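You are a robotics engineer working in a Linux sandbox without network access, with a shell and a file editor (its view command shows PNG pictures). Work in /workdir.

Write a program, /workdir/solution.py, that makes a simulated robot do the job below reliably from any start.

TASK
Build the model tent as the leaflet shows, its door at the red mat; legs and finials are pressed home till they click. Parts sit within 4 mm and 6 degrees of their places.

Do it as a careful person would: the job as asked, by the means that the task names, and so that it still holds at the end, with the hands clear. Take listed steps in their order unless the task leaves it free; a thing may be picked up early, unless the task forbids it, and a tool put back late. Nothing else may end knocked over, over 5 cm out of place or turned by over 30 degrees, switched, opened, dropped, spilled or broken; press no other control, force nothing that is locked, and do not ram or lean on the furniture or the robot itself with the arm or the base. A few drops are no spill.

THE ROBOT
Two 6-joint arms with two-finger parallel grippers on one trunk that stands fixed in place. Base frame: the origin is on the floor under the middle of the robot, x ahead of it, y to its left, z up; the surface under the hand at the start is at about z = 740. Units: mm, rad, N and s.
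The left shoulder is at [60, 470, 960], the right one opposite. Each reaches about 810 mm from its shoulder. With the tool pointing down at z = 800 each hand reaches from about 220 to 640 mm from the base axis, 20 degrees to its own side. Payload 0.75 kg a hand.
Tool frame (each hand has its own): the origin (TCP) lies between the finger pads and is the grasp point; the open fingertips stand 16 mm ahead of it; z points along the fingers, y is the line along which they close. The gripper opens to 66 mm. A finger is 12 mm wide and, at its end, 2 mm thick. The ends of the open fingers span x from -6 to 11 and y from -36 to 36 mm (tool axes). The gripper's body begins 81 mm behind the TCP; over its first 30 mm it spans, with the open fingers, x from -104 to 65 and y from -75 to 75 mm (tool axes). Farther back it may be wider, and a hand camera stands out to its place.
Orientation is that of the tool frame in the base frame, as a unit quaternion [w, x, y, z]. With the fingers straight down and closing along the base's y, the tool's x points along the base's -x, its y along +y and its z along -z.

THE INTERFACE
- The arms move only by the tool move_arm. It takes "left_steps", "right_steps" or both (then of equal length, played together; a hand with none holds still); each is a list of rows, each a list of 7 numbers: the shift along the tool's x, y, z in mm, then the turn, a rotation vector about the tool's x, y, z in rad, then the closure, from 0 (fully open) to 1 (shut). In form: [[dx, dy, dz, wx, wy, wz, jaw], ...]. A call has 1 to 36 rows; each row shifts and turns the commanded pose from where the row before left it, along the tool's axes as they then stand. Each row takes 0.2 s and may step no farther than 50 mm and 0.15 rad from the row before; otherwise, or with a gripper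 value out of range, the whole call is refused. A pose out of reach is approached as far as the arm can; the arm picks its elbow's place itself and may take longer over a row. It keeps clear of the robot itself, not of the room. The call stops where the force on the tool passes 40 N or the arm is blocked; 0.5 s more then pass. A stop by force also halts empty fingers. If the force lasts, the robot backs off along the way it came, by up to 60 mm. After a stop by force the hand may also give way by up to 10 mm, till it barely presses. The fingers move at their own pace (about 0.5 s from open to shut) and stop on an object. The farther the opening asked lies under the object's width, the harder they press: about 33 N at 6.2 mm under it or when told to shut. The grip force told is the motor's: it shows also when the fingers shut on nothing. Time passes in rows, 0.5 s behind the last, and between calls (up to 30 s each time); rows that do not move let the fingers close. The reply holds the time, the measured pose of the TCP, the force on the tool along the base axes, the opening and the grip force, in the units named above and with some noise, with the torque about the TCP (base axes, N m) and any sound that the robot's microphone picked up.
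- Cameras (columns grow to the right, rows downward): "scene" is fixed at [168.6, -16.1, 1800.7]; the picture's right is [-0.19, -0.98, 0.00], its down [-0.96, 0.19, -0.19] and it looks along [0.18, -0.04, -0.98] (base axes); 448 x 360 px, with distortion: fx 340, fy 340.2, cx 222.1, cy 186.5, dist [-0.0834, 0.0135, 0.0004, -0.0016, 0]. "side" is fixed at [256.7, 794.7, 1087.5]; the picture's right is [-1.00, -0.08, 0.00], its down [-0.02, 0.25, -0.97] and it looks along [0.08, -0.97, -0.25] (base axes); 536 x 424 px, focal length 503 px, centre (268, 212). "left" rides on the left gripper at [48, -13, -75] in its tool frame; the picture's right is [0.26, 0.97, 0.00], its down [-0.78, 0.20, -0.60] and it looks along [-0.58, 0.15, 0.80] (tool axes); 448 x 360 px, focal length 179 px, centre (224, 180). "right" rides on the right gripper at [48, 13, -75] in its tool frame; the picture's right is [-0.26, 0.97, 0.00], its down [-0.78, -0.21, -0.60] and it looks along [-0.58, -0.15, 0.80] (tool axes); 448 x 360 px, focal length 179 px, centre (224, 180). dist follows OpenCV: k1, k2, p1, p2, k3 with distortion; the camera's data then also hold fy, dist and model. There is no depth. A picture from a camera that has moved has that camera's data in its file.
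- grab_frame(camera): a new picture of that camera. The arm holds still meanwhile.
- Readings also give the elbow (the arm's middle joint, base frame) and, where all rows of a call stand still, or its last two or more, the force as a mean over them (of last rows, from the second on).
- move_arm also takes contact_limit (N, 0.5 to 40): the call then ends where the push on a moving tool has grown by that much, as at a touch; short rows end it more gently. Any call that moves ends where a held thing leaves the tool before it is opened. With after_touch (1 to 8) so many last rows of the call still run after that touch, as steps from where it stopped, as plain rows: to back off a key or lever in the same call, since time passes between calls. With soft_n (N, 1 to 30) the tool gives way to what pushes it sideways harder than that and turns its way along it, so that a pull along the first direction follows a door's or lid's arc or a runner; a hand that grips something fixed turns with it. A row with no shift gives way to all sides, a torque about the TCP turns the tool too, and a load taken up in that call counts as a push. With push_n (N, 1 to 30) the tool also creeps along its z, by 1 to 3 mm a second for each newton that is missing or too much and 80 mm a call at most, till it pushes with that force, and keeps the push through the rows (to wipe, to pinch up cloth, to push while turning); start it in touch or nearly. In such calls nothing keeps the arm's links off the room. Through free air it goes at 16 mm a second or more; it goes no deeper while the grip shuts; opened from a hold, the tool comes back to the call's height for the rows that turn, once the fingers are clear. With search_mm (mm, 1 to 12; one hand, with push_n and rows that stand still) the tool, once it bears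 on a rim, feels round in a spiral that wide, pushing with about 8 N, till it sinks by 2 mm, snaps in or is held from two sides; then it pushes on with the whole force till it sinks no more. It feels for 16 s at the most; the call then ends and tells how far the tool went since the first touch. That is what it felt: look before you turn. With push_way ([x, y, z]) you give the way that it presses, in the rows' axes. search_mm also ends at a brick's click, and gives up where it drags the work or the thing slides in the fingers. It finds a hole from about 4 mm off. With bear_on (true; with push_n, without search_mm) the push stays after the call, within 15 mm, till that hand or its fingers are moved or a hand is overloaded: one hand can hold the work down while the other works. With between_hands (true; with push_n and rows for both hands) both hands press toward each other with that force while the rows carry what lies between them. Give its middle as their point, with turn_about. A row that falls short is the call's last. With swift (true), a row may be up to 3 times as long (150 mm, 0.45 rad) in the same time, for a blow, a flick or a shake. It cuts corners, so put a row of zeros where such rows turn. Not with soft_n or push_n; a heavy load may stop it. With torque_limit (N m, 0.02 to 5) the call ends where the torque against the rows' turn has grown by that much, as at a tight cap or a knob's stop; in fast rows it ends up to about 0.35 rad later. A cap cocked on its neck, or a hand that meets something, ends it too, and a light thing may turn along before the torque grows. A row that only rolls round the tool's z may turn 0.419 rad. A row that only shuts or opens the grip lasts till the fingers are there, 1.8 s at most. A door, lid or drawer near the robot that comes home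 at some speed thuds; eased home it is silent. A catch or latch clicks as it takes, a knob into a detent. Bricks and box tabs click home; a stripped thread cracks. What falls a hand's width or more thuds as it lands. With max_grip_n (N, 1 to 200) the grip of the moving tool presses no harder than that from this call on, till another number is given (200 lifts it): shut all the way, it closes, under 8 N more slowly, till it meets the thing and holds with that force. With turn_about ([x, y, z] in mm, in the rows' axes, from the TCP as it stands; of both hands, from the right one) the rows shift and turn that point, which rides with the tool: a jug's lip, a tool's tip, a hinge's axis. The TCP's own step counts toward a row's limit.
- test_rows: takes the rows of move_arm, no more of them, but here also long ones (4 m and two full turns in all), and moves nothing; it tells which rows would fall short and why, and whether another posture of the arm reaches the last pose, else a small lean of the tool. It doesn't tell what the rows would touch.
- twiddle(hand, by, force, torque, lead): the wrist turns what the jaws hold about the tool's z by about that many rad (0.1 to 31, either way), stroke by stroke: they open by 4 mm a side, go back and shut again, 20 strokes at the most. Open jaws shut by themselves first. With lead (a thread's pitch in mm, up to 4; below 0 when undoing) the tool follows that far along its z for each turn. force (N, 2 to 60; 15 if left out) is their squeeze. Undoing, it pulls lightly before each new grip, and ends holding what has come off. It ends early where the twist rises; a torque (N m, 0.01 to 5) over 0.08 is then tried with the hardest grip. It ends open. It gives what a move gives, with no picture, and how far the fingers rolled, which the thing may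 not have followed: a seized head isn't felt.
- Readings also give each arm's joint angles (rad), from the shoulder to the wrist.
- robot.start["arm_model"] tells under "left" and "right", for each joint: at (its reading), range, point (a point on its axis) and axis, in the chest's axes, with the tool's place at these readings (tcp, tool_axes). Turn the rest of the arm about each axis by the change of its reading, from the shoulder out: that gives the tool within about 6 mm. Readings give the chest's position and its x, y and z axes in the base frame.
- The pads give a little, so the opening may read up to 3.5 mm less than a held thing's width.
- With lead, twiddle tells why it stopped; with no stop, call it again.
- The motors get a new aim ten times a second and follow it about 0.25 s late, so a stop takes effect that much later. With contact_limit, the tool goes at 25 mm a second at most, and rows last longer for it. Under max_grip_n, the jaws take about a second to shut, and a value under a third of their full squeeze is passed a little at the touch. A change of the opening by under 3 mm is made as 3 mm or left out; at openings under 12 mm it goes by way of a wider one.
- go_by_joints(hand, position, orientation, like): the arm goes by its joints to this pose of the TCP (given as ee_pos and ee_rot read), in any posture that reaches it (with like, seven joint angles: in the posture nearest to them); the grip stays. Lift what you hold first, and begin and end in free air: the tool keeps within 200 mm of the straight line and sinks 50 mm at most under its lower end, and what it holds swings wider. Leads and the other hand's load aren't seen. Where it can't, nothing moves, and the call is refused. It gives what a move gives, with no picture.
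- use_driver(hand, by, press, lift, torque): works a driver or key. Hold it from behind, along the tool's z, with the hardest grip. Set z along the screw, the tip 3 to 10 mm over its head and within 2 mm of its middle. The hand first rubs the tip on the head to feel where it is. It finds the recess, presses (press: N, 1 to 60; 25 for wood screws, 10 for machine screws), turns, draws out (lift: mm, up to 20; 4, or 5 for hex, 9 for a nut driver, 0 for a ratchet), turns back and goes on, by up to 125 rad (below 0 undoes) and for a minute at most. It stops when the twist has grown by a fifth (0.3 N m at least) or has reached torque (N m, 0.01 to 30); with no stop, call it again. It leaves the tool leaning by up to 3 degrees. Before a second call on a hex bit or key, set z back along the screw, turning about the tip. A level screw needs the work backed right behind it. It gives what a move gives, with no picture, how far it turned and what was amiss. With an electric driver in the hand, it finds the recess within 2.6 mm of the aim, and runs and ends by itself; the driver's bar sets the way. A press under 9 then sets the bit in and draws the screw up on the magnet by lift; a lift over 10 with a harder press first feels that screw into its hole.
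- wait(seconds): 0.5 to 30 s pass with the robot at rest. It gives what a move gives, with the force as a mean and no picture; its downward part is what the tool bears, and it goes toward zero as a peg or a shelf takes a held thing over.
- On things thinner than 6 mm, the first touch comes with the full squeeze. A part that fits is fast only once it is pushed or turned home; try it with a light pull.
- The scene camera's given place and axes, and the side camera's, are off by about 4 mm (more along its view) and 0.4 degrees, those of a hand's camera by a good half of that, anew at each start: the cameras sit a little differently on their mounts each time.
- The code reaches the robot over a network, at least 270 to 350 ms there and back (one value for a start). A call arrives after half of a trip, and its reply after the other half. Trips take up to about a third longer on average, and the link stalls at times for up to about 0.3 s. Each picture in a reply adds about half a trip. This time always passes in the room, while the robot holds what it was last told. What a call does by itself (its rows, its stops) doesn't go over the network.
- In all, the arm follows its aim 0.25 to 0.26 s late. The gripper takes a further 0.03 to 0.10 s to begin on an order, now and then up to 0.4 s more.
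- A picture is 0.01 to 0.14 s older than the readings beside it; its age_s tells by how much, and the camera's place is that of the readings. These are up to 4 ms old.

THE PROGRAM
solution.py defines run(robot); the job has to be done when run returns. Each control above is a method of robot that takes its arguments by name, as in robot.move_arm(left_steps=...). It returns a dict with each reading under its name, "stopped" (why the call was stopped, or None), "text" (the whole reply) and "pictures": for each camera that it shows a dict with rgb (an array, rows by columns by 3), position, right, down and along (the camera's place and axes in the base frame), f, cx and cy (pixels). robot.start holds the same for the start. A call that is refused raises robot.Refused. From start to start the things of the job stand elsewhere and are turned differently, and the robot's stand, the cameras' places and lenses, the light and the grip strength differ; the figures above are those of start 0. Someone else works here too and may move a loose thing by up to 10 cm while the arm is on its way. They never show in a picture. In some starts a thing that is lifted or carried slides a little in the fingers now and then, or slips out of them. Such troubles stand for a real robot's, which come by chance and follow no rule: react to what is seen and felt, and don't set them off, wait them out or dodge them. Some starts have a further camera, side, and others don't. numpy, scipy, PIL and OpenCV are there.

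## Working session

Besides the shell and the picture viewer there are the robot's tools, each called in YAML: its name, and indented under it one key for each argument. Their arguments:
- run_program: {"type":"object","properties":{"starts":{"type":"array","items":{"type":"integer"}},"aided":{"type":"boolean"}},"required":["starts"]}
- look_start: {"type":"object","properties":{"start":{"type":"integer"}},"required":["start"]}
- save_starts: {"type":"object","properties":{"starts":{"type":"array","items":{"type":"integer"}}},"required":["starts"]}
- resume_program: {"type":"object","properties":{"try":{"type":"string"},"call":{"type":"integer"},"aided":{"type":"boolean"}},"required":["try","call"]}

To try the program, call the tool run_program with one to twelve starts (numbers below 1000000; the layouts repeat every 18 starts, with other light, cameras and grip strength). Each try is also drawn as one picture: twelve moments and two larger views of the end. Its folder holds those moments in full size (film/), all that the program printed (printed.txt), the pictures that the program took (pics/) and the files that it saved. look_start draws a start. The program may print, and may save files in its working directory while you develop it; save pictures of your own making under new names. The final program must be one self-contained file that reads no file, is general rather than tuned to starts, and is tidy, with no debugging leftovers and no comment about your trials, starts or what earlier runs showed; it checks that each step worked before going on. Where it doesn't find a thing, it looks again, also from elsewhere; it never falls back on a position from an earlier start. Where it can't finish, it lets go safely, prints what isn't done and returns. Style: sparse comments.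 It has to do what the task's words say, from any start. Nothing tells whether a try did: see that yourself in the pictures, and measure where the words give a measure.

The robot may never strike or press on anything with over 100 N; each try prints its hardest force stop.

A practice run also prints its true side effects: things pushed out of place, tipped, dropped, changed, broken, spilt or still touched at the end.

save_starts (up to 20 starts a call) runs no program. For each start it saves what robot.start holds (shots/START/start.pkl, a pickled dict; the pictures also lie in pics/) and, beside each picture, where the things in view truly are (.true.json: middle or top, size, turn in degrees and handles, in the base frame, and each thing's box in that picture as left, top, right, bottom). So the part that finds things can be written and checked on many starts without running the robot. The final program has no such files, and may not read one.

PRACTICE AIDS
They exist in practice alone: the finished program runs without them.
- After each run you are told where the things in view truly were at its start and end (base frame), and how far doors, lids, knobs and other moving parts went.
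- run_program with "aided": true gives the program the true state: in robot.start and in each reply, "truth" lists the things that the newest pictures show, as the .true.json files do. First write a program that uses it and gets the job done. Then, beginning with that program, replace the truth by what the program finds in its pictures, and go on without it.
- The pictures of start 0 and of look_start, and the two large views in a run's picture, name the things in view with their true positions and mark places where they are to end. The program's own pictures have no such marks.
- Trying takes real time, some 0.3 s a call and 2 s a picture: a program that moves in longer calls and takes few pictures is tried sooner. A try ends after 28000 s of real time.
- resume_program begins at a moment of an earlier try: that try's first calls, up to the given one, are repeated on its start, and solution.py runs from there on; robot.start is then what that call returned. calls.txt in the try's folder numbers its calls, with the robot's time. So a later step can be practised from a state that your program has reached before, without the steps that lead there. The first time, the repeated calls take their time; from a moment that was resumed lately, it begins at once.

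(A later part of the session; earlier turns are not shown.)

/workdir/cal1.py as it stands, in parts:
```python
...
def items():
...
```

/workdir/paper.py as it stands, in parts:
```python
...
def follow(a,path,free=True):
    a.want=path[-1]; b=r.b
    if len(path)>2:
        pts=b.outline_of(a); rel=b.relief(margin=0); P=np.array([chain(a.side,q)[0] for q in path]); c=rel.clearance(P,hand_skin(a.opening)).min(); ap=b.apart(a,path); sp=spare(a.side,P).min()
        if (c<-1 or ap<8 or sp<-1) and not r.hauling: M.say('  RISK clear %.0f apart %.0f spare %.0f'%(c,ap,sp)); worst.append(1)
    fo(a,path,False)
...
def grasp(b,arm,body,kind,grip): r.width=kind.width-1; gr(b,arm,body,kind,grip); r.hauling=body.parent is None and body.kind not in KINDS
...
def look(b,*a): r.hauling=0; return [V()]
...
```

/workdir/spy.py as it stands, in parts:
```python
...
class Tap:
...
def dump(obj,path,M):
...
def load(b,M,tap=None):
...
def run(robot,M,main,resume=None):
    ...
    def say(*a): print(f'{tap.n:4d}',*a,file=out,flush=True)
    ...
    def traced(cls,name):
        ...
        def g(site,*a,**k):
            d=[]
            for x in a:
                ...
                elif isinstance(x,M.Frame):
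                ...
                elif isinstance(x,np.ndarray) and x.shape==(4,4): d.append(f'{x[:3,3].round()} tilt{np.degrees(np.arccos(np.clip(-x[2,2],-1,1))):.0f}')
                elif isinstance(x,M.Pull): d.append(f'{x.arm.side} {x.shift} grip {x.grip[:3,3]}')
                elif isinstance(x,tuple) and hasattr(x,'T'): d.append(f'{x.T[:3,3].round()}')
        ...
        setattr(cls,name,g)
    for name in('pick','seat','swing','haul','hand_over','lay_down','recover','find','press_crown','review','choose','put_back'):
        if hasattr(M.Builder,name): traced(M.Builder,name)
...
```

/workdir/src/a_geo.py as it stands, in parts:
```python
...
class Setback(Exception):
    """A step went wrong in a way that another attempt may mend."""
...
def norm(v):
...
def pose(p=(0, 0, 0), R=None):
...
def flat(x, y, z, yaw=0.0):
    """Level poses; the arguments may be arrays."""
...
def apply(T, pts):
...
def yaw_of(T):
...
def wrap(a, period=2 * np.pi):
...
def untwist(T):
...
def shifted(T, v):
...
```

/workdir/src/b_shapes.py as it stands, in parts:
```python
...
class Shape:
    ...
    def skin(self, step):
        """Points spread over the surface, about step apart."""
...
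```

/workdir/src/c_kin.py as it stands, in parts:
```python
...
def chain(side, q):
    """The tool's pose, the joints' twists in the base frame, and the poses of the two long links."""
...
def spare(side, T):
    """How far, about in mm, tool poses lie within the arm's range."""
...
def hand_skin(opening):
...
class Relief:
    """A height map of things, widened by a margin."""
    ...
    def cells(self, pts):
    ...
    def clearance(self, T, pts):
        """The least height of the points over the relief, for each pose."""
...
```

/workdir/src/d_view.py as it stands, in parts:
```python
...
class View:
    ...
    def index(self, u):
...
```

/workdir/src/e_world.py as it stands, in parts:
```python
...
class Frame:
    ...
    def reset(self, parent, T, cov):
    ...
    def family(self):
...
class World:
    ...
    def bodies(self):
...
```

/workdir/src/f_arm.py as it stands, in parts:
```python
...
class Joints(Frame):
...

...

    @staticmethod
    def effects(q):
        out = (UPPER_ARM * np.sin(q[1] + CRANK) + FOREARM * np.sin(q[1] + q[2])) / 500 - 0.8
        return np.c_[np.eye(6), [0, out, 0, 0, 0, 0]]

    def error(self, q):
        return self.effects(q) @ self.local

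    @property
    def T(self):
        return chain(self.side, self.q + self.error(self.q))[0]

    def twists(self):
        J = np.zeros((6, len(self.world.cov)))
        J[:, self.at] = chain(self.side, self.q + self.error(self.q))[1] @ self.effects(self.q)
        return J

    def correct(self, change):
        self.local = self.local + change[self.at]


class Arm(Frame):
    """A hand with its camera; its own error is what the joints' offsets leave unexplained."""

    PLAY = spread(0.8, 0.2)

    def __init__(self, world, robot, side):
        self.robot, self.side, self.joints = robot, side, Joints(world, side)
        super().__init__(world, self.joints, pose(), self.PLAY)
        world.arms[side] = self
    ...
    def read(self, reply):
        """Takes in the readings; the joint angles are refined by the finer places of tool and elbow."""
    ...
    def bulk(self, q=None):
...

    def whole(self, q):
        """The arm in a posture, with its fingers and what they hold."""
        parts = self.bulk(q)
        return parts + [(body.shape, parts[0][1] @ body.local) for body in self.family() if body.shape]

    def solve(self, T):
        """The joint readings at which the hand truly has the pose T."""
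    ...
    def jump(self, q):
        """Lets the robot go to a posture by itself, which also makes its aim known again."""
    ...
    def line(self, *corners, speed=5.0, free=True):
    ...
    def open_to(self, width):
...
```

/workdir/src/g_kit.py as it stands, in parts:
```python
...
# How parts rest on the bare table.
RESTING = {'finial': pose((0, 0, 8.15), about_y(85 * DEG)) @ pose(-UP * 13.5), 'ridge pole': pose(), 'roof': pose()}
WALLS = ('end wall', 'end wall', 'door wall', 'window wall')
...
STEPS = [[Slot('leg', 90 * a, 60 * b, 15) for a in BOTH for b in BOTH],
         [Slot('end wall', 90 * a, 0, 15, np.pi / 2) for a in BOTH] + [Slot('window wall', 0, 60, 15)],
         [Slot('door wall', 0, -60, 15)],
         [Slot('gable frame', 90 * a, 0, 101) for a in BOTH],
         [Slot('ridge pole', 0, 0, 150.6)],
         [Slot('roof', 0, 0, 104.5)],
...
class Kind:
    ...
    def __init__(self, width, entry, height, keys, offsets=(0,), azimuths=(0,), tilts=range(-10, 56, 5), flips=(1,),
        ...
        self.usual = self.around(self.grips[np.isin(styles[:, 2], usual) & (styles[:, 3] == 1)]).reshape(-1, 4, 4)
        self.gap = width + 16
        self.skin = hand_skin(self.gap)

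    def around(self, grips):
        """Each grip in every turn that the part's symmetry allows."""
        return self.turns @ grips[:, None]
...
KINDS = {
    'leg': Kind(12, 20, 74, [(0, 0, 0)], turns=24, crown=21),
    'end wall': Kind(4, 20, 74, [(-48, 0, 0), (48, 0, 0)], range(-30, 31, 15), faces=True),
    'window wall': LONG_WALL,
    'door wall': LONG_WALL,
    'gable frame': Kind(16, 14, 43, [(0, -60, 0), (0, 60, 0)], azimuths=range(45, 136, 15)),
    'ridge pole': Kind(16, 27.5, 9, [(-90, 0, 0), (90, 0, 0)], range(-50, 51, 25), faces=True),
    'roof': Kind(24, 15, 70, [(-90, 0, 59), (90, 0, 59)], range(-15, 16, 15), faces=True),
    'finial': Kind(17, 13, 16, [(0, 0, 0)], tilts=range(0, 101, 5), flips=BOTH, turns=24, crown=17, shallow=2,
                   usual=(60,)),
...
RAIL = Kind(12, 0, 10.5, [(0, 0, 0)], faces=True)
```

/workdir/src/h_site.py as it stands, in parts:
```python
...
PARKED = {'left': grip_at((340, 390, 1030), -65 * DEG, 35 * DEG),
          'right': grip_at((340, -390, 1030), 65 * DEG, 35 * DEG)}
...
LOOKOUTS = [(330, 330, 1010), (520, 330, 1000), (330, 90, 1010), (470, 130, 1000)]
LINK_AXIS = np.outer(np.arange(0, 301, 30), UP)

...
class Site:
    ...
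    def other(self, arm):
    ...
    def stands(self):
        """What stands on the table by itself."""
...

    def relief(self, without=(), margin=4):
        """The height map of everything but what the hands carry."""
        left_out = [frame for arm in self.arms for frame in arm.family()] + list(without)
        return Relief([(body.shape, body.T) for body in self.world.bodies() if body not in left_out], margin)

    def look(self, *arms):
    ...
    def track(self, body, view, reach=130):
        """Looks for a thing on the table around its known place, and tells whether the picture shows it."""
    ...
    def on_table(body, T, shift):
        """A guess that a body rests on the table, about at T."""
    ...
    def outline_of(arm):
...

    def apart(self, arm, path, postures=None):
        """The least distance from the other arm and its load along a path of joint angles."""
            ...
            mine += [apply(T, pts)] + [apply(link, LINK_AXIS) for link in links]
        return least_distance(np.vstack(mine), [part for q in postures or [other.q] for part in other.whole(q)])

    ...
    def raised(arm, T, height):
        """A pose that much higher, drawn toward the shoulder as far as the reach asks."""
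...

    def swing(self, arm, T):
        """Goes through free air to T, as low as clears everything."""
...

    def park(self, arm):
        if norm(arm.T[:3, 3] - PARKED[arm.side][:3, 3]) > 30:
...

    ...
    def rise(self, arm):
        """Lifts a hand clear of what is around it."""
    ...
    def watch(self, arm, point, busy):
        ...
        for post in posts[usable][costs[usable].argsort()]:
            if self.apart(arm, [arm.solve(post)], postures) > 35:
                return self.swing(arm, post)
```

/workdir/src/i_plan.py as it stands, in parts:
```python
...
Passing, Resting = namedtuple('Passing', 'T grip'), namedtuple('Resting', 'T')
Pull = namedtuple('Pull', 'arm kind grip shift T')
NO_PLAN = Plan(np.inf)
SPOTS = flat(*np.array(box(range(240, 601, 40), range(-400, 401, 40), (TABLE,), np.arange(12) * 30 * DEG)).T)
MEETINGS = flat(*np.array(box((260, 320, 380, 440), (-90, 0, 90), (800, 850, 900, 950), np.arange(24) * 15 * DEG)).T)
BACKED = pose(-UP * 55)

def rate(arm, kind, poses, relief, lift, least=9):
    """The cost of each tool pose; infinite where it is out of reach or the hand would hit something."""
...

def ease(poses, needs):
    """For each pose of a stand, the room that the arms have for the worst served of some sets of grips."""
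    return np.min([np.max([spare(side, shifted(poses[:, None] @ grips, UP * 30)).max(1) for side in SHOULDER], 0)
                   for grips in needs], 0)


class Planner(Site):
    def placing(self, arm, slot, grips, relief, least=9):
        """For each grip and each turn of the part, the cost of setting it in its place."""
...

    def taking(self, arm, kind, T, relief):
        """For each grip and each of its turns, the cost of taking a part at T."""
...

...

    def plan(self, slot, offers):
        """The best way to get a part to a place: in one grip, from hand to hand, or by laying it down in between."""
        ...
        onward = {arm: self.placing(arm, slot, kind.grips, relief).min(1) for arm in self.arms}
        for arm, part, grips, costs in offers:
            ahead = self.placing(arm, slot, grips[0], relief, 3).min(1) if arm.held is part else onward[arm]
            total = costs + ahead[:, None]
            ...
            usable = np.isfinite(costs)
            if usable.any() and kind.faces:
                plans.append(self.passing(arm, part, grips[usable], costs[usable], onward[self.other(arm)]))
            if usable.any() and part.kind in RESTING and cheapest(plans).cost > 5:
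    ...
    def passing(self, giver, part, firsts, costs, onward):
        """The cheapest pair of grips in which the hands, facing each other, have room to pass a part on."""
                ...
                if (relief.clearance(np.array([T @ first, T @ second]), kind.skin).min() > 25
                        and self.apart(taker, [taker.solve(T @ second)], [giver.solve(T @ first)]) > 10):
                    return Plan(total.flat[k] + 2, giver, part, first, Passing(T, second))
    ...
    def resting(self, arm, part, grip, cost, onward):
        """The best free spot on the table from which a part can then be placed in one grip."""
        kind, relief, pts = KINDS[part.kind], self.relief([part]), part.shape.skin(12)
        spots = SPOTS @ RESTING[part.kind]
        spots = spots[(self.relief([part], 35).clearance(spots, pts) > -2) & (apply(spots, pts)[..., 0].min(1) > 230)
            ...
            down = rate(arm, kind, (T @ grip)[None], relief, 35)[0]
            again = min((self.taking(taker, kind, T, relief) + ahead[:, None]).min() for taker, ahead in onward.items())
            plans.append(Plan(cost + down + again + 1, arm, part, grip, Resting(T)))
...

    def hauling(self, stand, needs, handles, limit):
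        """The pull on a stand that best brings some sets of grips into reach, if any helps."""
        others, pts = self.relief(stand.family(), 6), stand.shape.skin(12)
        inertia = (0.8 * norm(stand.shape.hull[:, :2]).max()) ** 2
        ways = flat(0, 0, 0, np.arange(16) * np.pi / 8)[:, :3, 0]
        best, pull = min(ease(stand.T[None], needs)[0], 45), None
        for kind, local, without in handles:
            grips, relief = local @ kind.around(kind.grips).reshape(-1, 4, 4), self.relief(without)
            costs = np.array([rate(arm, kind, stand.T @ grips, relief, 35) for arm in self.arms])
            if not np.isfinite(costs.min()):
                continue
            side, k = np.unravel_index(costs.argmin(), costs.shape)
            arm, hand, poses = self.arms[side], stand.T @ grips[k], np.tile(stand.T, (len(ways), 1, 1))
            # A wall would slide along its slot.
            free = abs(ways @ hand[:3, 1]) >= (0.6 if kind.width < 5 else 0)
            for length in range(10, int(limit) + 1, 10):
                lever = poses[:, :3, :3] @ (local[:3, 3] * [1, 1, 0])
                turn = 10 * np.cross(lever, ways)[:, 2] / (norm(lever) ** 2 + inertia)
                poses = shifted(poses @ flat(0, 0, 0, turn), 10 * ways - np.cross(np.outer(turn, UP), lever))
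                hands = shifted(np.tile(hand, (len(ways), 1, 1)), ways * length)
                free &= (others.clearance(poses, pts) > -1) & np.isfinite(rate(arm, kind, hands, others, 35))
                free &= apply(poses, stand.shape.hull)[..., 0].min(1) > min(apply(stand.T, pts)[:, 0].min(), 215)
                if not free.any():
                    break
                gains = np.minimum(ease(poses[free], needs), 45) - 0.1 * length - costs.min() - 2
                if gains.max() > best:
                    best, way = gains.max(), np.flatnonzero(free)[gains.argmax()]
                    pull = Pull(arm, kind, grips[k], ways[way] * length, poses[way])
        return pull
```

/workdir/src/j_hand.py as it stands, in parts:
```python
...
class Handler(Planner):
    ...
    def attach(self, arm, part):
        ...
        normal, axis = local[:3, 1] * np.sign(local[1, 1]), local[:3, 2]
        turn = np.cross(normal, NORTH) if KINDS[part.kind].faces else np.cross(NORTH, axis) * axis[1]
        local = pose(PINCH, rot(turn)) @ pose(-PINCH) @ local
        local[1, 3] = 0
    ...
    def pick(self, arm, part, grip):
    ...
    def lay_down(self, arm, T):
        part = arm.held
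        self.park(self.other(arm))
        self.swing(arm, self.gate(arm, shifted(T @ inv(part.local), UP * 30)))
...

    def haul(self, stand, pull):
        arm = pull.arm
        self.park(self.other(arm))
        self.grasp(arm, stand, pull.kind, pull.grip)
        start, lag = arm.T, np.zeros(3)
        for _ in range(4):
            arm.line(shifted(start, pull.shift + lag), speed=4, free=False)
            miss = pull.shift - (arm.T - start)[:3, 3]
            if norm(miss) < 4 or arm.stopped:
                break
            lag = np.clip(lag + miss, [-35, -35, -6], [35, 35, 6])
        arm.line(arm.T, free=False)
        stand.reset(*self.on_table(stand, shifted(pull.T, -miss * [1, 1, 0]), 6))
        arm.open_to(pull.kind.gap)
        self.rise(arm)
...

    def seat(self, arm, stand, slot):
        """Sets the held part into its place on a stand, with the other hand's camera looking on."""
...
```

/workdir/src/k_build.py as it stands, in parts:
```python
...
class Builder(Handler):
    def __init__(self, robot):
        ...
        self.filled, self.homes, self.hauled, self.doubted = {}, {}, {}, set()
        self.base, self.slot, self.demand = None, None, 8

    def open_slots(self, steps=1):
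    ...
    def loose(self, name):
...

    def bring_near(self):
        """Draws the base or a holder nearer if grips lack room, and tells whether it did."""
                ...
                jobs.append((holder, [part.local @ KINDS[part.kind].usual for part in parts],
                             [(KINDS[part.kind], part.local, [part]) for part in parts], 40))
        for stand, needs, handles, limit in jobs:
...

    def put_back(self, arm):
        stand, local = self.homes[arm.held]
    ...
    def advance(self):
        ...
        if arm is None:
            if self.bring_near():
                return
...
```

```bash
cd /workdir; python - <<'E'
import re
def sub(f,a,b,n=1):
    s=open(f).read(); assert s.count(a)>=1,(f,a); open(f,'w').write(s.replace(a,b) if n==0 else s.replace(a,b,n))
# arms: load optional
sub('src/f_arm.py','''    def whole(self, q):
        """The arm in a posture, with its fingers and what they hold."""
        parts = self.bulk(q)
        return parts + [(body.shape, parts[0][1] @ body.local) for body in self.family() if body.shape]
''','''    def whole(self, q, load=True):
        """The arm in a posture, with its fingers and what they hold."""
        parts = self.bulk(q)
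        return parts + [(body.shape, parts[0][1] @ body.local) for body in self.fingers + [self.held] * load if body]
''')
sub('src/h_site.py','''    def apart(self, arm, path, postures=None):''','''    def apart(self, arm, path, postures=None, load=True):''')
sub('src/h_site.py','for part in other.whole(q)])','for part in other.whole(q, load)])')
sub('src/h_site.py','''    def relief(self, without=(), margin=4):
        """The height map of everything but what the hands carry."""
        left_out = [frame for arm in self.arms for frame in arm.family()] + list(without)
        return Relief([(body.shape, body.T) for body in self.world.bodies() if body not in left_out], margin)
''','''    def relief(self, without=(), margin=4, more=()):
        """The height map of everything but what the hands carry."""
        left_out = [frame for arm in self.arms for frame in arm.family()] + list(without)
        return Relief([(body.shape, body.T) for body in self.world.bodies() if body not in left_out] + list(more), margin)
''')
sub('src/g_kit.py',"""'ridge pole': pose(), 'roof': pose()}""","""'ridge pole': pose(), 'roof': pose(),
           'gable frame': pose()}""")
sub('src/g_kit.py',"tilts=range(0, 101, 5), flips=BOTH","tilts=range(30, 141, 5), flips=BOTH")
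sub('src/g_kit.py',"""        self.gap = width + 16
""","""        self.gap, self.height = width + 16, height
""")
s=open('src/i_plan.py').read()
a=s.index('def ease('); b=s.index('class Planner')
s=s[:a]+'''def ease(poses, needs):
    """For each pose of a stand, the room that the given arms have for the worst served of some sets of grips."""
    return np.min([np.max([spare(side, shifted(poses[:, None] @ grips, UP * 30)).max(1) for side in sides], 0)
                   for grips, sides in needs], 0)


'''+s[b:]
a=s.index('    def taking('); b=s.index('    def plan(')
s=s[:a]+'''    @staticmethod
    def taking(arm, kind, T, relief):
        """The grips on a part at T in each of their turns, and their costs."""
        grips = kind.around(kind.grips)
        costs = np.zeros(grips.shape[:2]) + kind.costs[:, None]
        if T[2, 2] < 0.5 and not kind.faces:
            # A round part that lies is turned parallel by the fingers as they close.
            level = abs((T @ grips[0])[:, 2, 1]).argsort()[:2]
            middle = pose(apply(T, UP * kind.height))
            skews = inv(T) @ middle @ flat(0, 0, 0, SKEWS) @ inv(middle) @ T
            grips = np.concatenate([skew @ grips[:, level] for skew in skews], 1)
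            costs = np.concatenate([costs[:, level] + 3 * skew ** 2 for skew in SKEWS], 1)
        return grips, costs + rate(arm, kind, T @ grips, relief, 35)

    def offers(self, parts, more=()):
        """The grips that each arm has on each part, with their costs."""
        for part in parts:
            if part.parent in self.arms:
                yield part.parent, part, inv(part.local)[None, None], np.zeros((1, 1))
                continue
            relief = self.relief([part], more=more)
            for arm in self.arms:
                yield arm, part, *self.taking(arm, KINDS[part.kind], part.T, relief)

    def tent(self):
        """The shapes that will stand on the base when it is done."""
        return [(SHAPES[slot.kind], self.base.T @ slot.T) for step in STEPS[3:] for slot in step]

'''+s[b:]
s=s.replace("self.apart(taker, [taker.solve(T @ second)], [giver.solve(T @ first)]) > 10","self.apart(taker, [taker.solve(T @ second)], [giver.solve(T @ first)], False) > 10")
s=s.replace("kind, relief, pts = KINDS[part.kind], self.relief([part]), part.shape.skin(12)\n        spots = SPOTS","kind, relief, pts = KINDS[part.kind], self.relief([part], more=self.tent()), part.shape.skin(12)\n        spots = SPOTS")
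s=s.replace("again = min((self.taking(taker, kind, T, relief) + ahead[:, None]).min() for taker, ahead in onward.items())","again = min((self.taking(taker, kind, T, relief)[1] + ahead[:, None]).min()\n                        for taker, ahead in onward.items())")
s=s.replace("Pull = namedtuple('Pull', 'arm kind grip shift T')","Pull = namedtuple('Pull', 'arm kind grip poses')")
s=s.replace("BACKED = pose","PULLS = np.array(box(range(-160, 41, 10), range(-120, 121, 20), np.arange(-90, 91, 15) * DEG))\nSKEWS = np.array([0, -20, 20, -40, 40]) * DEG\nBACKED = pose")
a=s.index('    def hauling(')
s=s[:a]+'''    def hauling(self, stand, needs, handles, limit):
        """The move of a stand over the table that best brings some sets of grips into reach, if any helps."""
        pulls = PULLS[norm(PULLS * [1, 1, 120]) <= limit]
        steps = np.linspace(0, 1, 7)[:, None, None] * pulls + [*stand.T[:2, 3], yaw_of(stand.T)]
        poses, pts = flat(steps[..., 0], steps[..., 1], TABLE, steps[..., 2]), stand.shape.skin(12)
        pts = pts[pts[:, 2] < 5]
        narrow, wide, roomy = (self.relief(stand.family(), margin) for margin in (4, 14, 40))
        free = ((narrow.clearance(poses[1:], pts).min(0) > -1) & (wide.clearance(poses[-1], pts) > -1)
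                & (apply(poses[-1], pts)[..., 0].min(1) > min(apply(stand.T, pts)[:, 0].min(), 215)))
        pulls, poses = pulls[free], poses[:, free]
        if not free.any():
            return None
        gains = (np.minimum(ease(poses[-1], needs), 45) - min(ease(stand.T[None], needs)[0], 45)
                 - norm(pulls * [1, 1, 120]) / 15 - 4 * (roomy.clearance(poses[-1], pts) < -1))
        holds = []
        for kind, local, without in handles:
            grips, relief = local @ kind.around(kind.grips).reshape(-1, 4, 4), self.relief(without)
            for arm in self.arms:
                costs = rate(arm, kind, stand.T @ grips, relief, 35)
                holds += [(costs[k], arm, kind, grips[k]) for k in costs.argsort()[:12] if np.isfinite(costs[k])]
        holds.sort(key=lambda hold: hold[0])
        for k in np.argsort(-gains)[:min((gains > 2).sum(), 40)]:
            for _, arm, kind, grip in holds:
                hands = poses[:, k] @ grip
                # A wall would slide along its slot.
                slides = kind.width < 5 and abs(pulls[k, :2] @ hands[0, :2, 1]) < 0.6 * norm(pulls[k, :2])
                if not slides and np.isfinite(rate(arm, kind, hands, narrow, 35)).all():
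                    return Pull(arm, kind, grip, poses[:, k])
        return None
'''
open('src/i_plan.py','w').write(s)

s=open('src/j_hand.py').read()
s=s.replace("""        turn = np.cross(normal, NORTH) if KINDS[part.kind].faces else np.cross(NORTH, axis) * axis[1]
""","""        across = np.cross(NORTH, axis)
        turn = np.cross(normal, NORTH) if KINDS[part.kind].faces else across / norm(across) * np.arcsin(axis[1])
""")
a=s.index('    def haul('); b=s.index('    def seat(')
s=s[:a]+'''    def haul(self, stand, pull):
        arm = pull.arm
        self.park(self.other(arm))
        self.grasp(arm, stand, pull.kind, pull.grip)
        grip = inv(stand.T) @ arm.T
        arm.line(*(pull.poses[1:] @ grip), speed=4, free=False)
        arm.line(arm.T, free=False)
        T = arm.T @ inv(grip)
        stand.reset(*self.on_table(stand, flat(*T[:2, 3], TABLE, yaw_of(T)), 6))
        arm.open_to(pull.kind.gap)
        self.rise(arm)
        self.track(stand, self.look(arm)[0], 60)

'''+s[b:]
open('src/j_hand.py','w').write(s)

s=open('src/k_build.py').read()
a=s.index('    def bring_near('); b=s.index('    def put_back(')
s=s[:a]+'''    def suppliers(self, name):
        """The arms that can come by a part of this kind, if need be from the other hand."""
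        kind = KINDS[name]
        sides = [side for side in SHOULDER if kind.faces or name == 'finial'
                 or any(spare(side, part.T @ kind.usual).max() > 8 for part in self.loose(name))]
        return sides or list(SHOULDER)

    def bring_near(self, demand):
        """Draws the base or a holder nearer if grips have less room than that, and tells whether it did."""
        slots = self.open_slots(len(STEPS))
        handles = [(RAIL, slot.T @ pose(EAST * k * (KINDS[slot.kind].keys[1, 0] - 20)), ())
                   for slot in slots if slot.kind in WALLS for k in (-1, 0, 1)]
        handles = handles or [(KINDS[part.kind], part.local, [part]) for part in self.filled.values()
                              if part.kind not in WALLS]
        needs = [(slot.T @ KINDS[slot.kind].usual, self.suppliers(slot.kind)) for slot in slots]
        jobs = [(self.base, needs, handles, 400)]
        for holder in self.stands():
            parts = holder.family()[1:]
            if holder is not self.base and any(part.kind == slots[0].kind for part in parts):
                jobs.append((holder, [(part.local @ KINDS[part.kind].usual, SHOULDER) for part in parts],
                             [(KINDS[part.kind], part.local, [part]) for part in parts], 31))
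        for stand, needs, handles, limit in jobs:
            if ease(stand.T[None], needs)[0] < demand:
                pull = self.hauling(stand, needs, handles, min(limit - self.hauled.get(stand, 0), 220))
                if pull:
                    self.haul(stand, pull)
                    self.hauled[stand] = self.hauled.get(stand, 0) + max(norm((pull.poses[-1] - pull.poses[0])[:3, 3]), 30)
                    return True
        return False

    def make_room(self):
        """Moves a part away that the growing tent would block, and tells whether it did."""
        for part in self.stands():
            slot = next((slot for slot in self.open_slots(len(STEPS)) if slot.kind == part.kind), None)
            if part.kind in ('finial', 'ridge pole') and not any(
                    np.isfinite(costs).any() for *_, costs in self.offers([part], self.tent()[:2 + 2 * (part.kind == 'finial')])):
                plan = self.plan(slot, list(self.offers([part])), rest=True)
                if np.isfinite(plan.cost):
                    self.pick(plan.arm, part, plan.grip)
                    plan = self.plan(slot, list(self.offers([part])), rest=True)
                    self.lay_down(part.parent, plan.onward.T if plan.onward else self.homes[part][1])
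                    return True
        return False

    def begin(self):
        """Picks up the part for the hardest of the open places."""
        if self.bring_near(8) or self.make_room():
            return
        slots = self.open_slots()
        offers = {name: list(self.offers(self.loose(name))) for name in {slot.kind for slot in slots}}
        plans = {slot: self.plan(slot, offers[slot.kind]) for slot in slots}
        feasible = [slot for slot in slots if np.isfinite(plans[slot].cost)]
        if feasible != slots and self.bring_near(40):
            return
        if not feasible:
            raise Setback(f'no grip serves for the {slots[0].kind}')
        self.slot = max(feasible, key=lambda slot: plans[slot].cost)
        self.pick(*plans[self.slot][1:4])

'''+s[b:]
a=s.index("            if self.bring_near():"); b=s.index("        part = arm.held\n        plan")
s=s[:a]+"            return self.begin()\n"+s[b:]
s=s.replace("self.base, self.slot, self.demand = None, None, 8","self.base, self.slot = None, None")
open('src/k_build.py','w').write(s)
sub('src/i_plan.py','def plan(self, slot, offers):','def plan(self, slot, offers, rest=False):')
sub('src/i_plan.py','''        for arm, part, grips, costs in offers:
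            ahead''','''        for arm, part, grips, costs in () if rest else offers:
            ahead''')
sub('src/i_plan.py','if usable.any() and kind.faces:','if usable.any() and kind.faces and not rest:')
sub('spy.py',"f'{x.arm.side} {x.shift} grip {x.grip[:3,3]}'","f'{x.arm.side} {(x.poses[-1]-x.poses[0])[:2,3]} turn {M.wrap(M.yaw_of(x.poses[-1])-M.yaw_of(x.poses[0]))/M.DEG:.0f} grip {x.grip[:3,3]}'")
sub('spy.py',"'choose',","'begin',")
sub('paper.py',"ap=b.apart(a,path)","ap=b.apart(a,path,load=False)")
E
cat > pa.sh <<'E'
#!/bin/bash
# pa.sh seed layouts...
seed=$1; shift
printf "%s\n" "$@" | xargs -P2 -I{} sh -c "python paper.py {} $seed 2>&1 | tail -1 | sed -E 's/time 0 real [0-9]+//' > /tmp/paper_{}.txt; grep -E 'HAUL|HAND_OVER|LAY|SETBACK|RISK|PUT|Error' /tmp/paper{}/log.txt | sed -E 's/ t=.*//; s/^ *[0-9]+ +//; s/ +/ /g; s/ tilt180//; s/ grip .*//' | awk '!s[\$0]++' | head -8 | tr '\n' ';' >> /tmp/paper_{}.txt"
for i in "$@"; do cat /tmp/paper_$i.txt | tr '\n' ' '; echo; done
E
chmod +x pa.sh; ./pa.sh 0 $(seq 0 17)
```

```text
0 left 0 risks 2 calls 274  cpu 19 HAUL base right [-40. 40.] turn 45;RISK clear 57 apart 0 spare 33;RISK clear 73 apart 7 spare 38;
1 left 0 risks 0 calls 272  cpu 20 HAND_OVER right [260. -90. 800.];
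2 left 0 risks 1 calls 284  cpu 28 HAUL base left [-60. 20.] turn -30;RISK clear 43 apart 4 spare 52;HAND_OVER right [380. -90. 800.];
3 left 0 risks 0 calls 291  cpu 25 HAUL base left [-30. 60.] turn 0;HAND_OVER right [260. -90. 800.];HAND_OVER right [440. 0. 850.];
4 left 0 risks 4 calls 279  cpu 23 HAUL base right [-80. 80.] turn -45;HAND_OVER right [260. -90. 800.];RISK clear 121 apart 6 spare 91;RISK clear -4 apart 61 spare 53;RISK clear -11 apart 57 spare 53;RISK clear -19 apart 53 spare 53;
5 left 0 risks 0 calls 274  cpu 18 HAND_OVER left [260. 90. 800.];
6 left 0 risks 2 calls 273  cpu 18 HAUL base left [-70. 0.] turn 15;RISK clear -5 apart 64 spare 55;RISK clear -12 apart 60 spare 54;
7 left 0 risks 1 calls 271  cpu 19 HAND_OVER right [380. 90. 850.];RISK clear -2 apart 70 spare 50;
8 left 8 risks 0 calls 119  cpu 20 HAUL base right [-30. 40.] turn 15;SETBACK in begin no;
9 left 0 risks 4 calls 279  cpu 21 HAUL base left [ 0. 20.] turn -15;RISK clear 57 apart -2 spare 53;HAND_OVER right [260. -90. 800.];RISK clear -1 apart 65 spare 35;RISK clear -9 apart 61 spare 36;RISK clear -16 apart 57 spare 37;
10 left 0 risks 1 calls 273  cpu 20 RISK clear 48 apart 5 spare 62;HAND_OVER right [440. 0. 850.];
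11 left 8 risks 0 calls 144  cpu 14 HAUL wall holder right [-30. 0.] turn 0;HAUL base left [-40. 40.] turn 0;HAND_OVER right [440. 0. 850.];SETBACK in begin no;
12 left 0 risks 1 calls 269  cpu 18 RISK clear 57 apart 1 spare 43;HAND_OVER left [260. 90. 800.];
13 left 0 risks 0 calls 285  cpu 18 HAUL base right [-30. 80.] turn 15;HAND_OVER right [260. 90. 800.];
14 left 0 risks 1 calls 263  cpu 19 RISK clear 44 apart 6 spare 26;
15 left 0 risks 0 calls 261  cpu 16 
16 left 0 risks 0 calls 277  cpu 19 HAUL base left [-50. 0.] turn -45;HAND_OVER right [440. 0. 850.];
17 left 0 risks 3 calls 342  cpu 25 HAUL base left [-70. 60.] turn 90;HAUL wall holder right [-30. 0.] turn 0;HAND_OVER right [440. -90. 850.];RISK clear -2 apart 46 spare 72;RISK clear -9 apart 44 spare 71;RISK clear -17 apart 46 spare 70;HAND_OVER right [260. 90. 800.];HAND_OVER right [260. 90. 850.];
```

```bash
cd /workdir; for i in 0 9 12 14 4 17; do echo == $i; grep -B3 RISK /tmp/paper$i/log.txt | grep -v look | sed -E 's/ t=.*//; s/ miss.*//; s/ +/ /g' | cut -c1-100 | head -14; done; for i in 8 11; do grep -E "PICK|SEAT" /tmp/paper$i/log.txt | tail -4| sed -E 's/ t=.*//'; done; cat > /tmp/d1.py <<'E'
import sys; sys.path.insert(0,'/workdir/src'); sys.path.insert(0,'/workdir')
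import spy, k_build as M
from k_build import *
for i in (8,11):
    b=spy.load(open(f'/tmp/paper{i}/end.pkl','rb').read(),M)
    slot=b.open_slots()[0]; kind=KINDS[slot.kind]; part=b.loose(slot.kind)[0]; print(i,slot,part.T[:3,3],(b.base.T@slot.T)[:3,3], yaw_of(b.base.T)/DEG)
    rel=b.relief()
    onward={arm:b.placing(arm,slot,kind.grips,rel).min(1) for arm in b.arms}
    for arm,part,grips,costs in b.offers([part]):
        print(arm.side,'take',costs.min(),'onward',onward[arm].min(), 'spare take',spare(arm.side,part.T@grips).max(),'put',spare(arm.side,b.base.T@slot.T@grips).max())
E
python /tmp/d1.py
```

```text
== 0
 129 SEAT right base [-90. 0. 15.] tilt180
 129 SWING right [313. -64. 877.] tilt0
 130 SWING left [240. -9. 823.] tilt65
 130 RISK clear 57 apart 0 spare 33
--
 140 BEGIN
 140 PICK right door wall [-2. 0. 82.] tilt5
 140 SWING left [ 339. 392. 1038.] tilt35
 140 RISK clear 73 apart 7 spare 38
== 9
 71 SEAT left base [90. 60. 15.] tilt180
 71 SWING left [429. 135. 877.] tilt5
 72 SWING right [338. 88. 823.] tilt65
 72 RISK clear 57 apart -2 spare 53
--
 106 line [ 0. -15. -6.]
 107 line [ 0. 0. -4.]
 107 RISK clear -1 apart 65 spare 35
 108 line [ -0. 0. -15.]
 108 RISK clear -9 apart 61 spare 36
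 109 line [-0. -0. -7.5]
 109 RISK clear -16 apart 57 spare 37
== 12
 116 SEAT right base [-90. 0. 15.] tilt180
 116 SWING right [ 324. -104. 877.] tilt5
 117 SWING left [252. -48. 823.] tilt65
 117 RISK clear 57 apart 1 spare 43
== 14
 119 SEAT right base [90. 0. 15.] tilt180
 119 SWING right [327. -15. 877.] tilt5
 120 SWING left [251. 35. 823.] tilt65
 120 RISK clear 44 apart 6 spare 26
== 4
 87 HAND_OVER right [260. -90. 800.]
 87 SWING right [276. -94. 882.] tilt30
 88 SWING left [183. -69. 913.] tilt55
 88 RISK clear 121 apart 6 spare 91
--
 102 line [ 0. -15. -6.]
 103 line [ 0. 0. -4.]
 103 RISK clear -4 apart 61 spare 53
 104 line [ -0. -0. -15.]
 104 RISK clear -11 apart 57 spare 53
 105 line [ 0. -0. -7.5]
 105 RISK clear -19 apart 53 spare 53
== 17
 114 line [15. 0. -6.]
 115 line [ 0. 0. -4.]
 115 RISK clear -2 apart 46 spare 72
 116 line [ 0. -0. -15.]
 116 RISK clear -9 apart 44 spare 71
 117 line [-0. -0. -7.5]
 117 RISK clear -17 apart 46 spare 70
  79 PICK right window wall [20. -0. 83.] tilt20
  86 SEAT right base [ 0. 60. 15.] tilt180
  97 PICK right end wall [-1.  0. 83.] tilt15
 104 SEAT right base [90.  0. 15.] tilt180
  94 PICK right end wall [32. -0. 82.] tilt35
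 111 SEAT left base [-90.   0.  15.] tilt180
 122 PICK right end wall [-1.  0. 83.] tilt15
 129 SEAT right base [90.  0. 15.] tilt180
8 Slot(kind='end wall', x=-90, y=0, z=15, yaw=1.5707963267948966) [ 526. -345.  750.] [639.9   6.3 755. ] -165.0
left take inf onward inf spare take -189.7078874609283 put 3.922145151100731
right take 0.10003743255914807 onward inf spare take 97.23962605737775 put -88.25390186912227
11 Slot(kind='window wall', x=0, y=60, z=15, yaw=0) [ 626. -276.  750.] [462.4  -6.9 755. ] -168.99999999999997
left take inf onward 0.4104522033754646 spare take -127.83764499142205 put 54.06825008627118
right take inf onward 0.1834972598553344 spare take 7.322530303556164 put 73.97613206895086
```

```bash
cd /workdir; cat > /tmp/sub.py <<'E'
def sub(f,a,b,n=1):
    f='/workdir/'+f; s=open(f).read(); assert s.count(a)>=1,(f,a); open(f,'w').write(s.replace(a,b) if n==0 else s.replace(a,b,n))
def cut(f,a,b,new):
    f='/workdir/'+f; s=open(f).read(); i=s.index(a); j=s.index(b,i) if b else len(s); open(f,'w').write(s[:i]+new+s[j:])
E
cp /tmp/sub.py /workdir/ed.py; python - <<'E'
from ed import *
cut('src/i_plan.py','def ease(','class Planner','''def ease(poses, needs):
    """For each pose of a stand, the room for the worst served set of grips: by any arm, and by the wanted arms."""
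    room = [{side: spare(side, shifted(poses[:, None] @ grips, UP * 30)).max(1) for side in SHOULDER} for grips, _ in needs]
    return (np.min([np.max(list(each.values()), 0) for each in room], 0),
            np.min([np.max([each[side] for side in sides], 0) for each, (_, sides) in zip(room, needs)], 0))


''')
cut('src/i_plan.py','        gains = (np.minimum(ease','        holds = []','''        anyhow, directly = ease(np.vstack([stand.T[None], poses[-1]]), needs)
        worth = np.minimum(anyhow, 20) + 0.4 * (np.minimum(anyhow, 50) + np.clip(directly, -20, 30))
        gains = worth[1:] - worth[0] - norm(pulls * [1, 1, 120]) / 15 - 4 * (roomy.clearance(poses[-1], pts) < -1)
''')
sub('src/i_plan.py','min((gains > 2).sum(), 40)','min((gains > 4).sum(), 60)')
cut('src/i_plan.py','        if T[2, 2] < 0.5 and not kind.faces:','        return grips, costs +','''        if T[2, 2] < 0.5 and not kind.faces:
            # Closing fingers turn a round part that lies, or a wall that leans in its slot, parallel to them.
            level = abs((T @ grips[0])[:, 2, 1]).argsort()[:2]
            middle = pose(apply(T, UP * kind.height))
            skews = inv(T) @ middle @ flat(0, 0, 0, SKEWS) @ inv(middle) @ T
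            grips = np.concatenate([skew @ grips[:, level] for skew in skews], 1)
            costs = np.concatenate([costs[:, level] + 3 * skew ** 2 for skew in SKEWS], 1)
        elif kind.width < 5:
            grips = np.concatenate([pose(R=rot(EAST * lean)) @ grips for lean in LEANS], 1)
            costs = np.concatenate([costs + 50 * lean ** 2 for lean in LEANS], 1)
''')
sub('src/i_plan.py',"SKEWS = np.array([0, -20, 20, -40, 40]) * DEG","SKEWS, LEANS = np.array([0, -20, 20, -40, 40]) * DEG, np.array([0, -6, 6]) * DEG")
sub('src/i_plan.py','''                plans.append(self.passing(arm, part, grips[usable], costs[usable], onward[self.other(arm)]))''','''                plans.append(self.passing(arm, part, grips[usable], costs[usable], onward[self.other(arm)]))''')
sub('src/g_kit.py',"azimuths=range(45, 136, 15)),","azimuths=range(45, 136, 15),\n                        usual=(20, 40)),")
sub('src/k_build.py','if ease(stand.T[None], needs)[0] < demand:','if ease(stand.T[None], needs)[1][0] < demand:')
sub('src/k_build.py',"if holder is not self.base and any(","if demand > 8 and holder is not self.base and any(")
sub('src/k_build.py',"for part in parts], 31))","for part in parts], 40))")
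cut('src/h_site.py','    def swing(self','    def park(','''    def route(self, arm, T):
        """A path of joint angles through free air to T, as low as clears everything, and what room it lacks."""
        pts, relief, best = self.outline_of(arm), self.relief(margin=9), None
        for detour, back, cruise in itertools.product(([], [PARKED[arm.side]]), (0, 90), CRUISES):
            ends = [end @ pose(-UP * back) for end in (arm.T, T)]
            ends = [end if spare(arm.side, end) > 5 else near for end, near in zip(ends, (arm.T, T))]
            up, down = (self.raised(arm, end, max(cruise - apply(end, pts)[:, 2].min(), 0)) for end in ends)
            corners, path = [arm.q] + [arm.solve(corner) for corner in [ends[0], up, *detour, down, ends[1], T]], []
            for a, b in zip(corners, corners[1:]):
                length = norm((b - a) * [600, 600, 450, 150, 200, 120])
                path += list(np.linspace(a, b, int(length / 12) + 2)[1:]) if length > 1 or not path else []
            poses = np.array([chain(arm.side, q + arm.joints.error(q))[0] for q in path])
            from_ends = np.minimum(*(norm(poses[:, :3, 3] - end[:3, 3]) for end in (arm.T, T)))
            lack = np.maximum(np.minimum(from_ends / 3, 15) - relief.clearance(poses, pts), 0).sum()
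            if best is None or lack < best[1]:
                lack += 5 * max(20 - self.apart(arm, path[1::2] or path), 0)
            if best is None or lack < best[1] - (10 if detour else 1):
                best = path, lack
            if lack < 1:
                break
        return best

    def swing(self, arm, T):
        if not arm.aim_known:
            arm.jump(arm.solve(self.raised(arm, arm.T, 30)))
        path = self.route(arm, T)[0]
        arm.follow(path[:-2][::-2][::-1] + path[-2:])
        if arm.stopped:
            raise Setback('the arm was stopped on its way')

''')
sub('src/h_site.py',"LINK_AXIS =","CRUISES = (0, 800, 835, 870, 900, 930, 960, 1000, 1040)\nLINK_AXIS =")
sub('src/h_site.py',"[arm.solve(post)], postures) > 35:","[arm.solve(post)], postures) > 35 and self.route(arm, post)[1] < 10:")
sub('paper.py',"M.say('  RISK clear %.0f apart %.0f spare %.0f'%(c,ap,sp))","M.say('  RISK clear %.0f apart %.0f spare %.0f'%(c,ap,sp)); open('risk.pkl','wb').write(spy.dump((b,a,P),None,M))")
E
./pa.sh 0 0 4 8 9 11 12 14 17;  cat > /tmp/d1.py <<'E'
import sys; sys.path.insert(0,'/workdir/src'); sys.path.insert(0,'/workdir')
import spy, k_build as M
from k_build import *
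for i in (4,9,17):
    b,a,P=spy.load(open(f'/tmp/paper{i}/risk.pkl','rb').read(),M)
    rel=b.relief(margin=0); sk=hand_skin(a.opening); X=apply(P[-1],sk); c=X[:,2]-rel.top[rel.cells(X)]; k=c.argmin()
    print(i,c[k],sk[k],apply(inv(b.base.T),X[k]),a.held and a.held.kind, a.held and untwist(inv(a.held.local)))
E
python /tmp/d1.py
```

```text
0 left 0 risks 0 calls 258  cpu 13 
4 left 0 risks 2 calls 286  cpu 27 HAUL base right [-50. 40.] turn -45;HAND_OVER right [440. 0. 850.];RISK clear -7 apart 54 spare 47;RISK clear -15 apart 50 spare 47;
8 left 0 risks 0 calls 281  cpu 17 HAUL base left [-80. 40.] turn -75;HAND_OVER right [260. -90. 800.];
9 left 0 risks 0 calls 273  cpu 21 HAND_OVER right [260. -90. 800.];
11 left 0 risks 0 calls 292  cpu 25 HAUL base left [-40. 40.] turn 0;HAUL wall holder right [-20. 0.] turn -15;HAND_OVER right [260. -90. 800.];
12 left 0 risks 0 calls 272  cpu 17 HAND_OVER left [260. 90. 800.];
14 left 0 risks 0 calls 267  cpu 20 
17 left 0 risks 0 calls 333  cpu 24 HAUL base left [-70. 60.] turn 90;HAND_OVER right [260. 90. 800.];HAND_OVER right [260. 90. 850.];LAY_DOWN right [273. -52. 747.] tilt95;LAY_DOWN right [252. 7. 747.] tilt95;
4 -14.797058477048267 [ 15.3  -4.6 -19.5] [-85.4 -59.   97.3] end wall [-34.2   0.   81.4  -0.    2.3  -0. ]Traceback (most recent call last):
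  File "/tmp/d1.py", line 5, in <module>
    b,a,P=spy.load(open(f'/tmp/paper{i}/risk.pkl','rb').read(),M)
                   ~~~~^^^^^^^^^^^^^^^^^^^^^^^^^^^^^^^^
FileNotFoundError: [Errno 2] No such file or directory: '/tmp/paper9/risk.pkl'
```

```bash
cd /workdir; python - <<'E'
from ed import *
sub('src/g_kit.py',"""        self.skin = hand_skin(self.gap)
""","""        self.skin = hand_skin(self.gap)
        if entry:
            self.skin = np.unique(np.vstack([self.skin, hand_skin(width)]), axis=0)
""")
E
./pa.sh 0 4 1 3 13
```

```text
4 left 0 risks 0 calls 289  cpu 35 HAUL base right [-50. 40.] turn -45;HAND_OVER right [260. 90. 800.];
1 left 0 risks 0 calls 278  cpu 28 HAND_OVER right [380. -90. 800.];
3 left 0 risks 0 calls 288  cpu 27 HAUL base left [-30. 60.] turn 0;HAND_OVER right [380. -90. 800.];HAND_OVER right [440. 0. 850.];
13 left 0 risks 0 calls 274  cpu 24 HAND_OVER right [260. 90. 800.];
```

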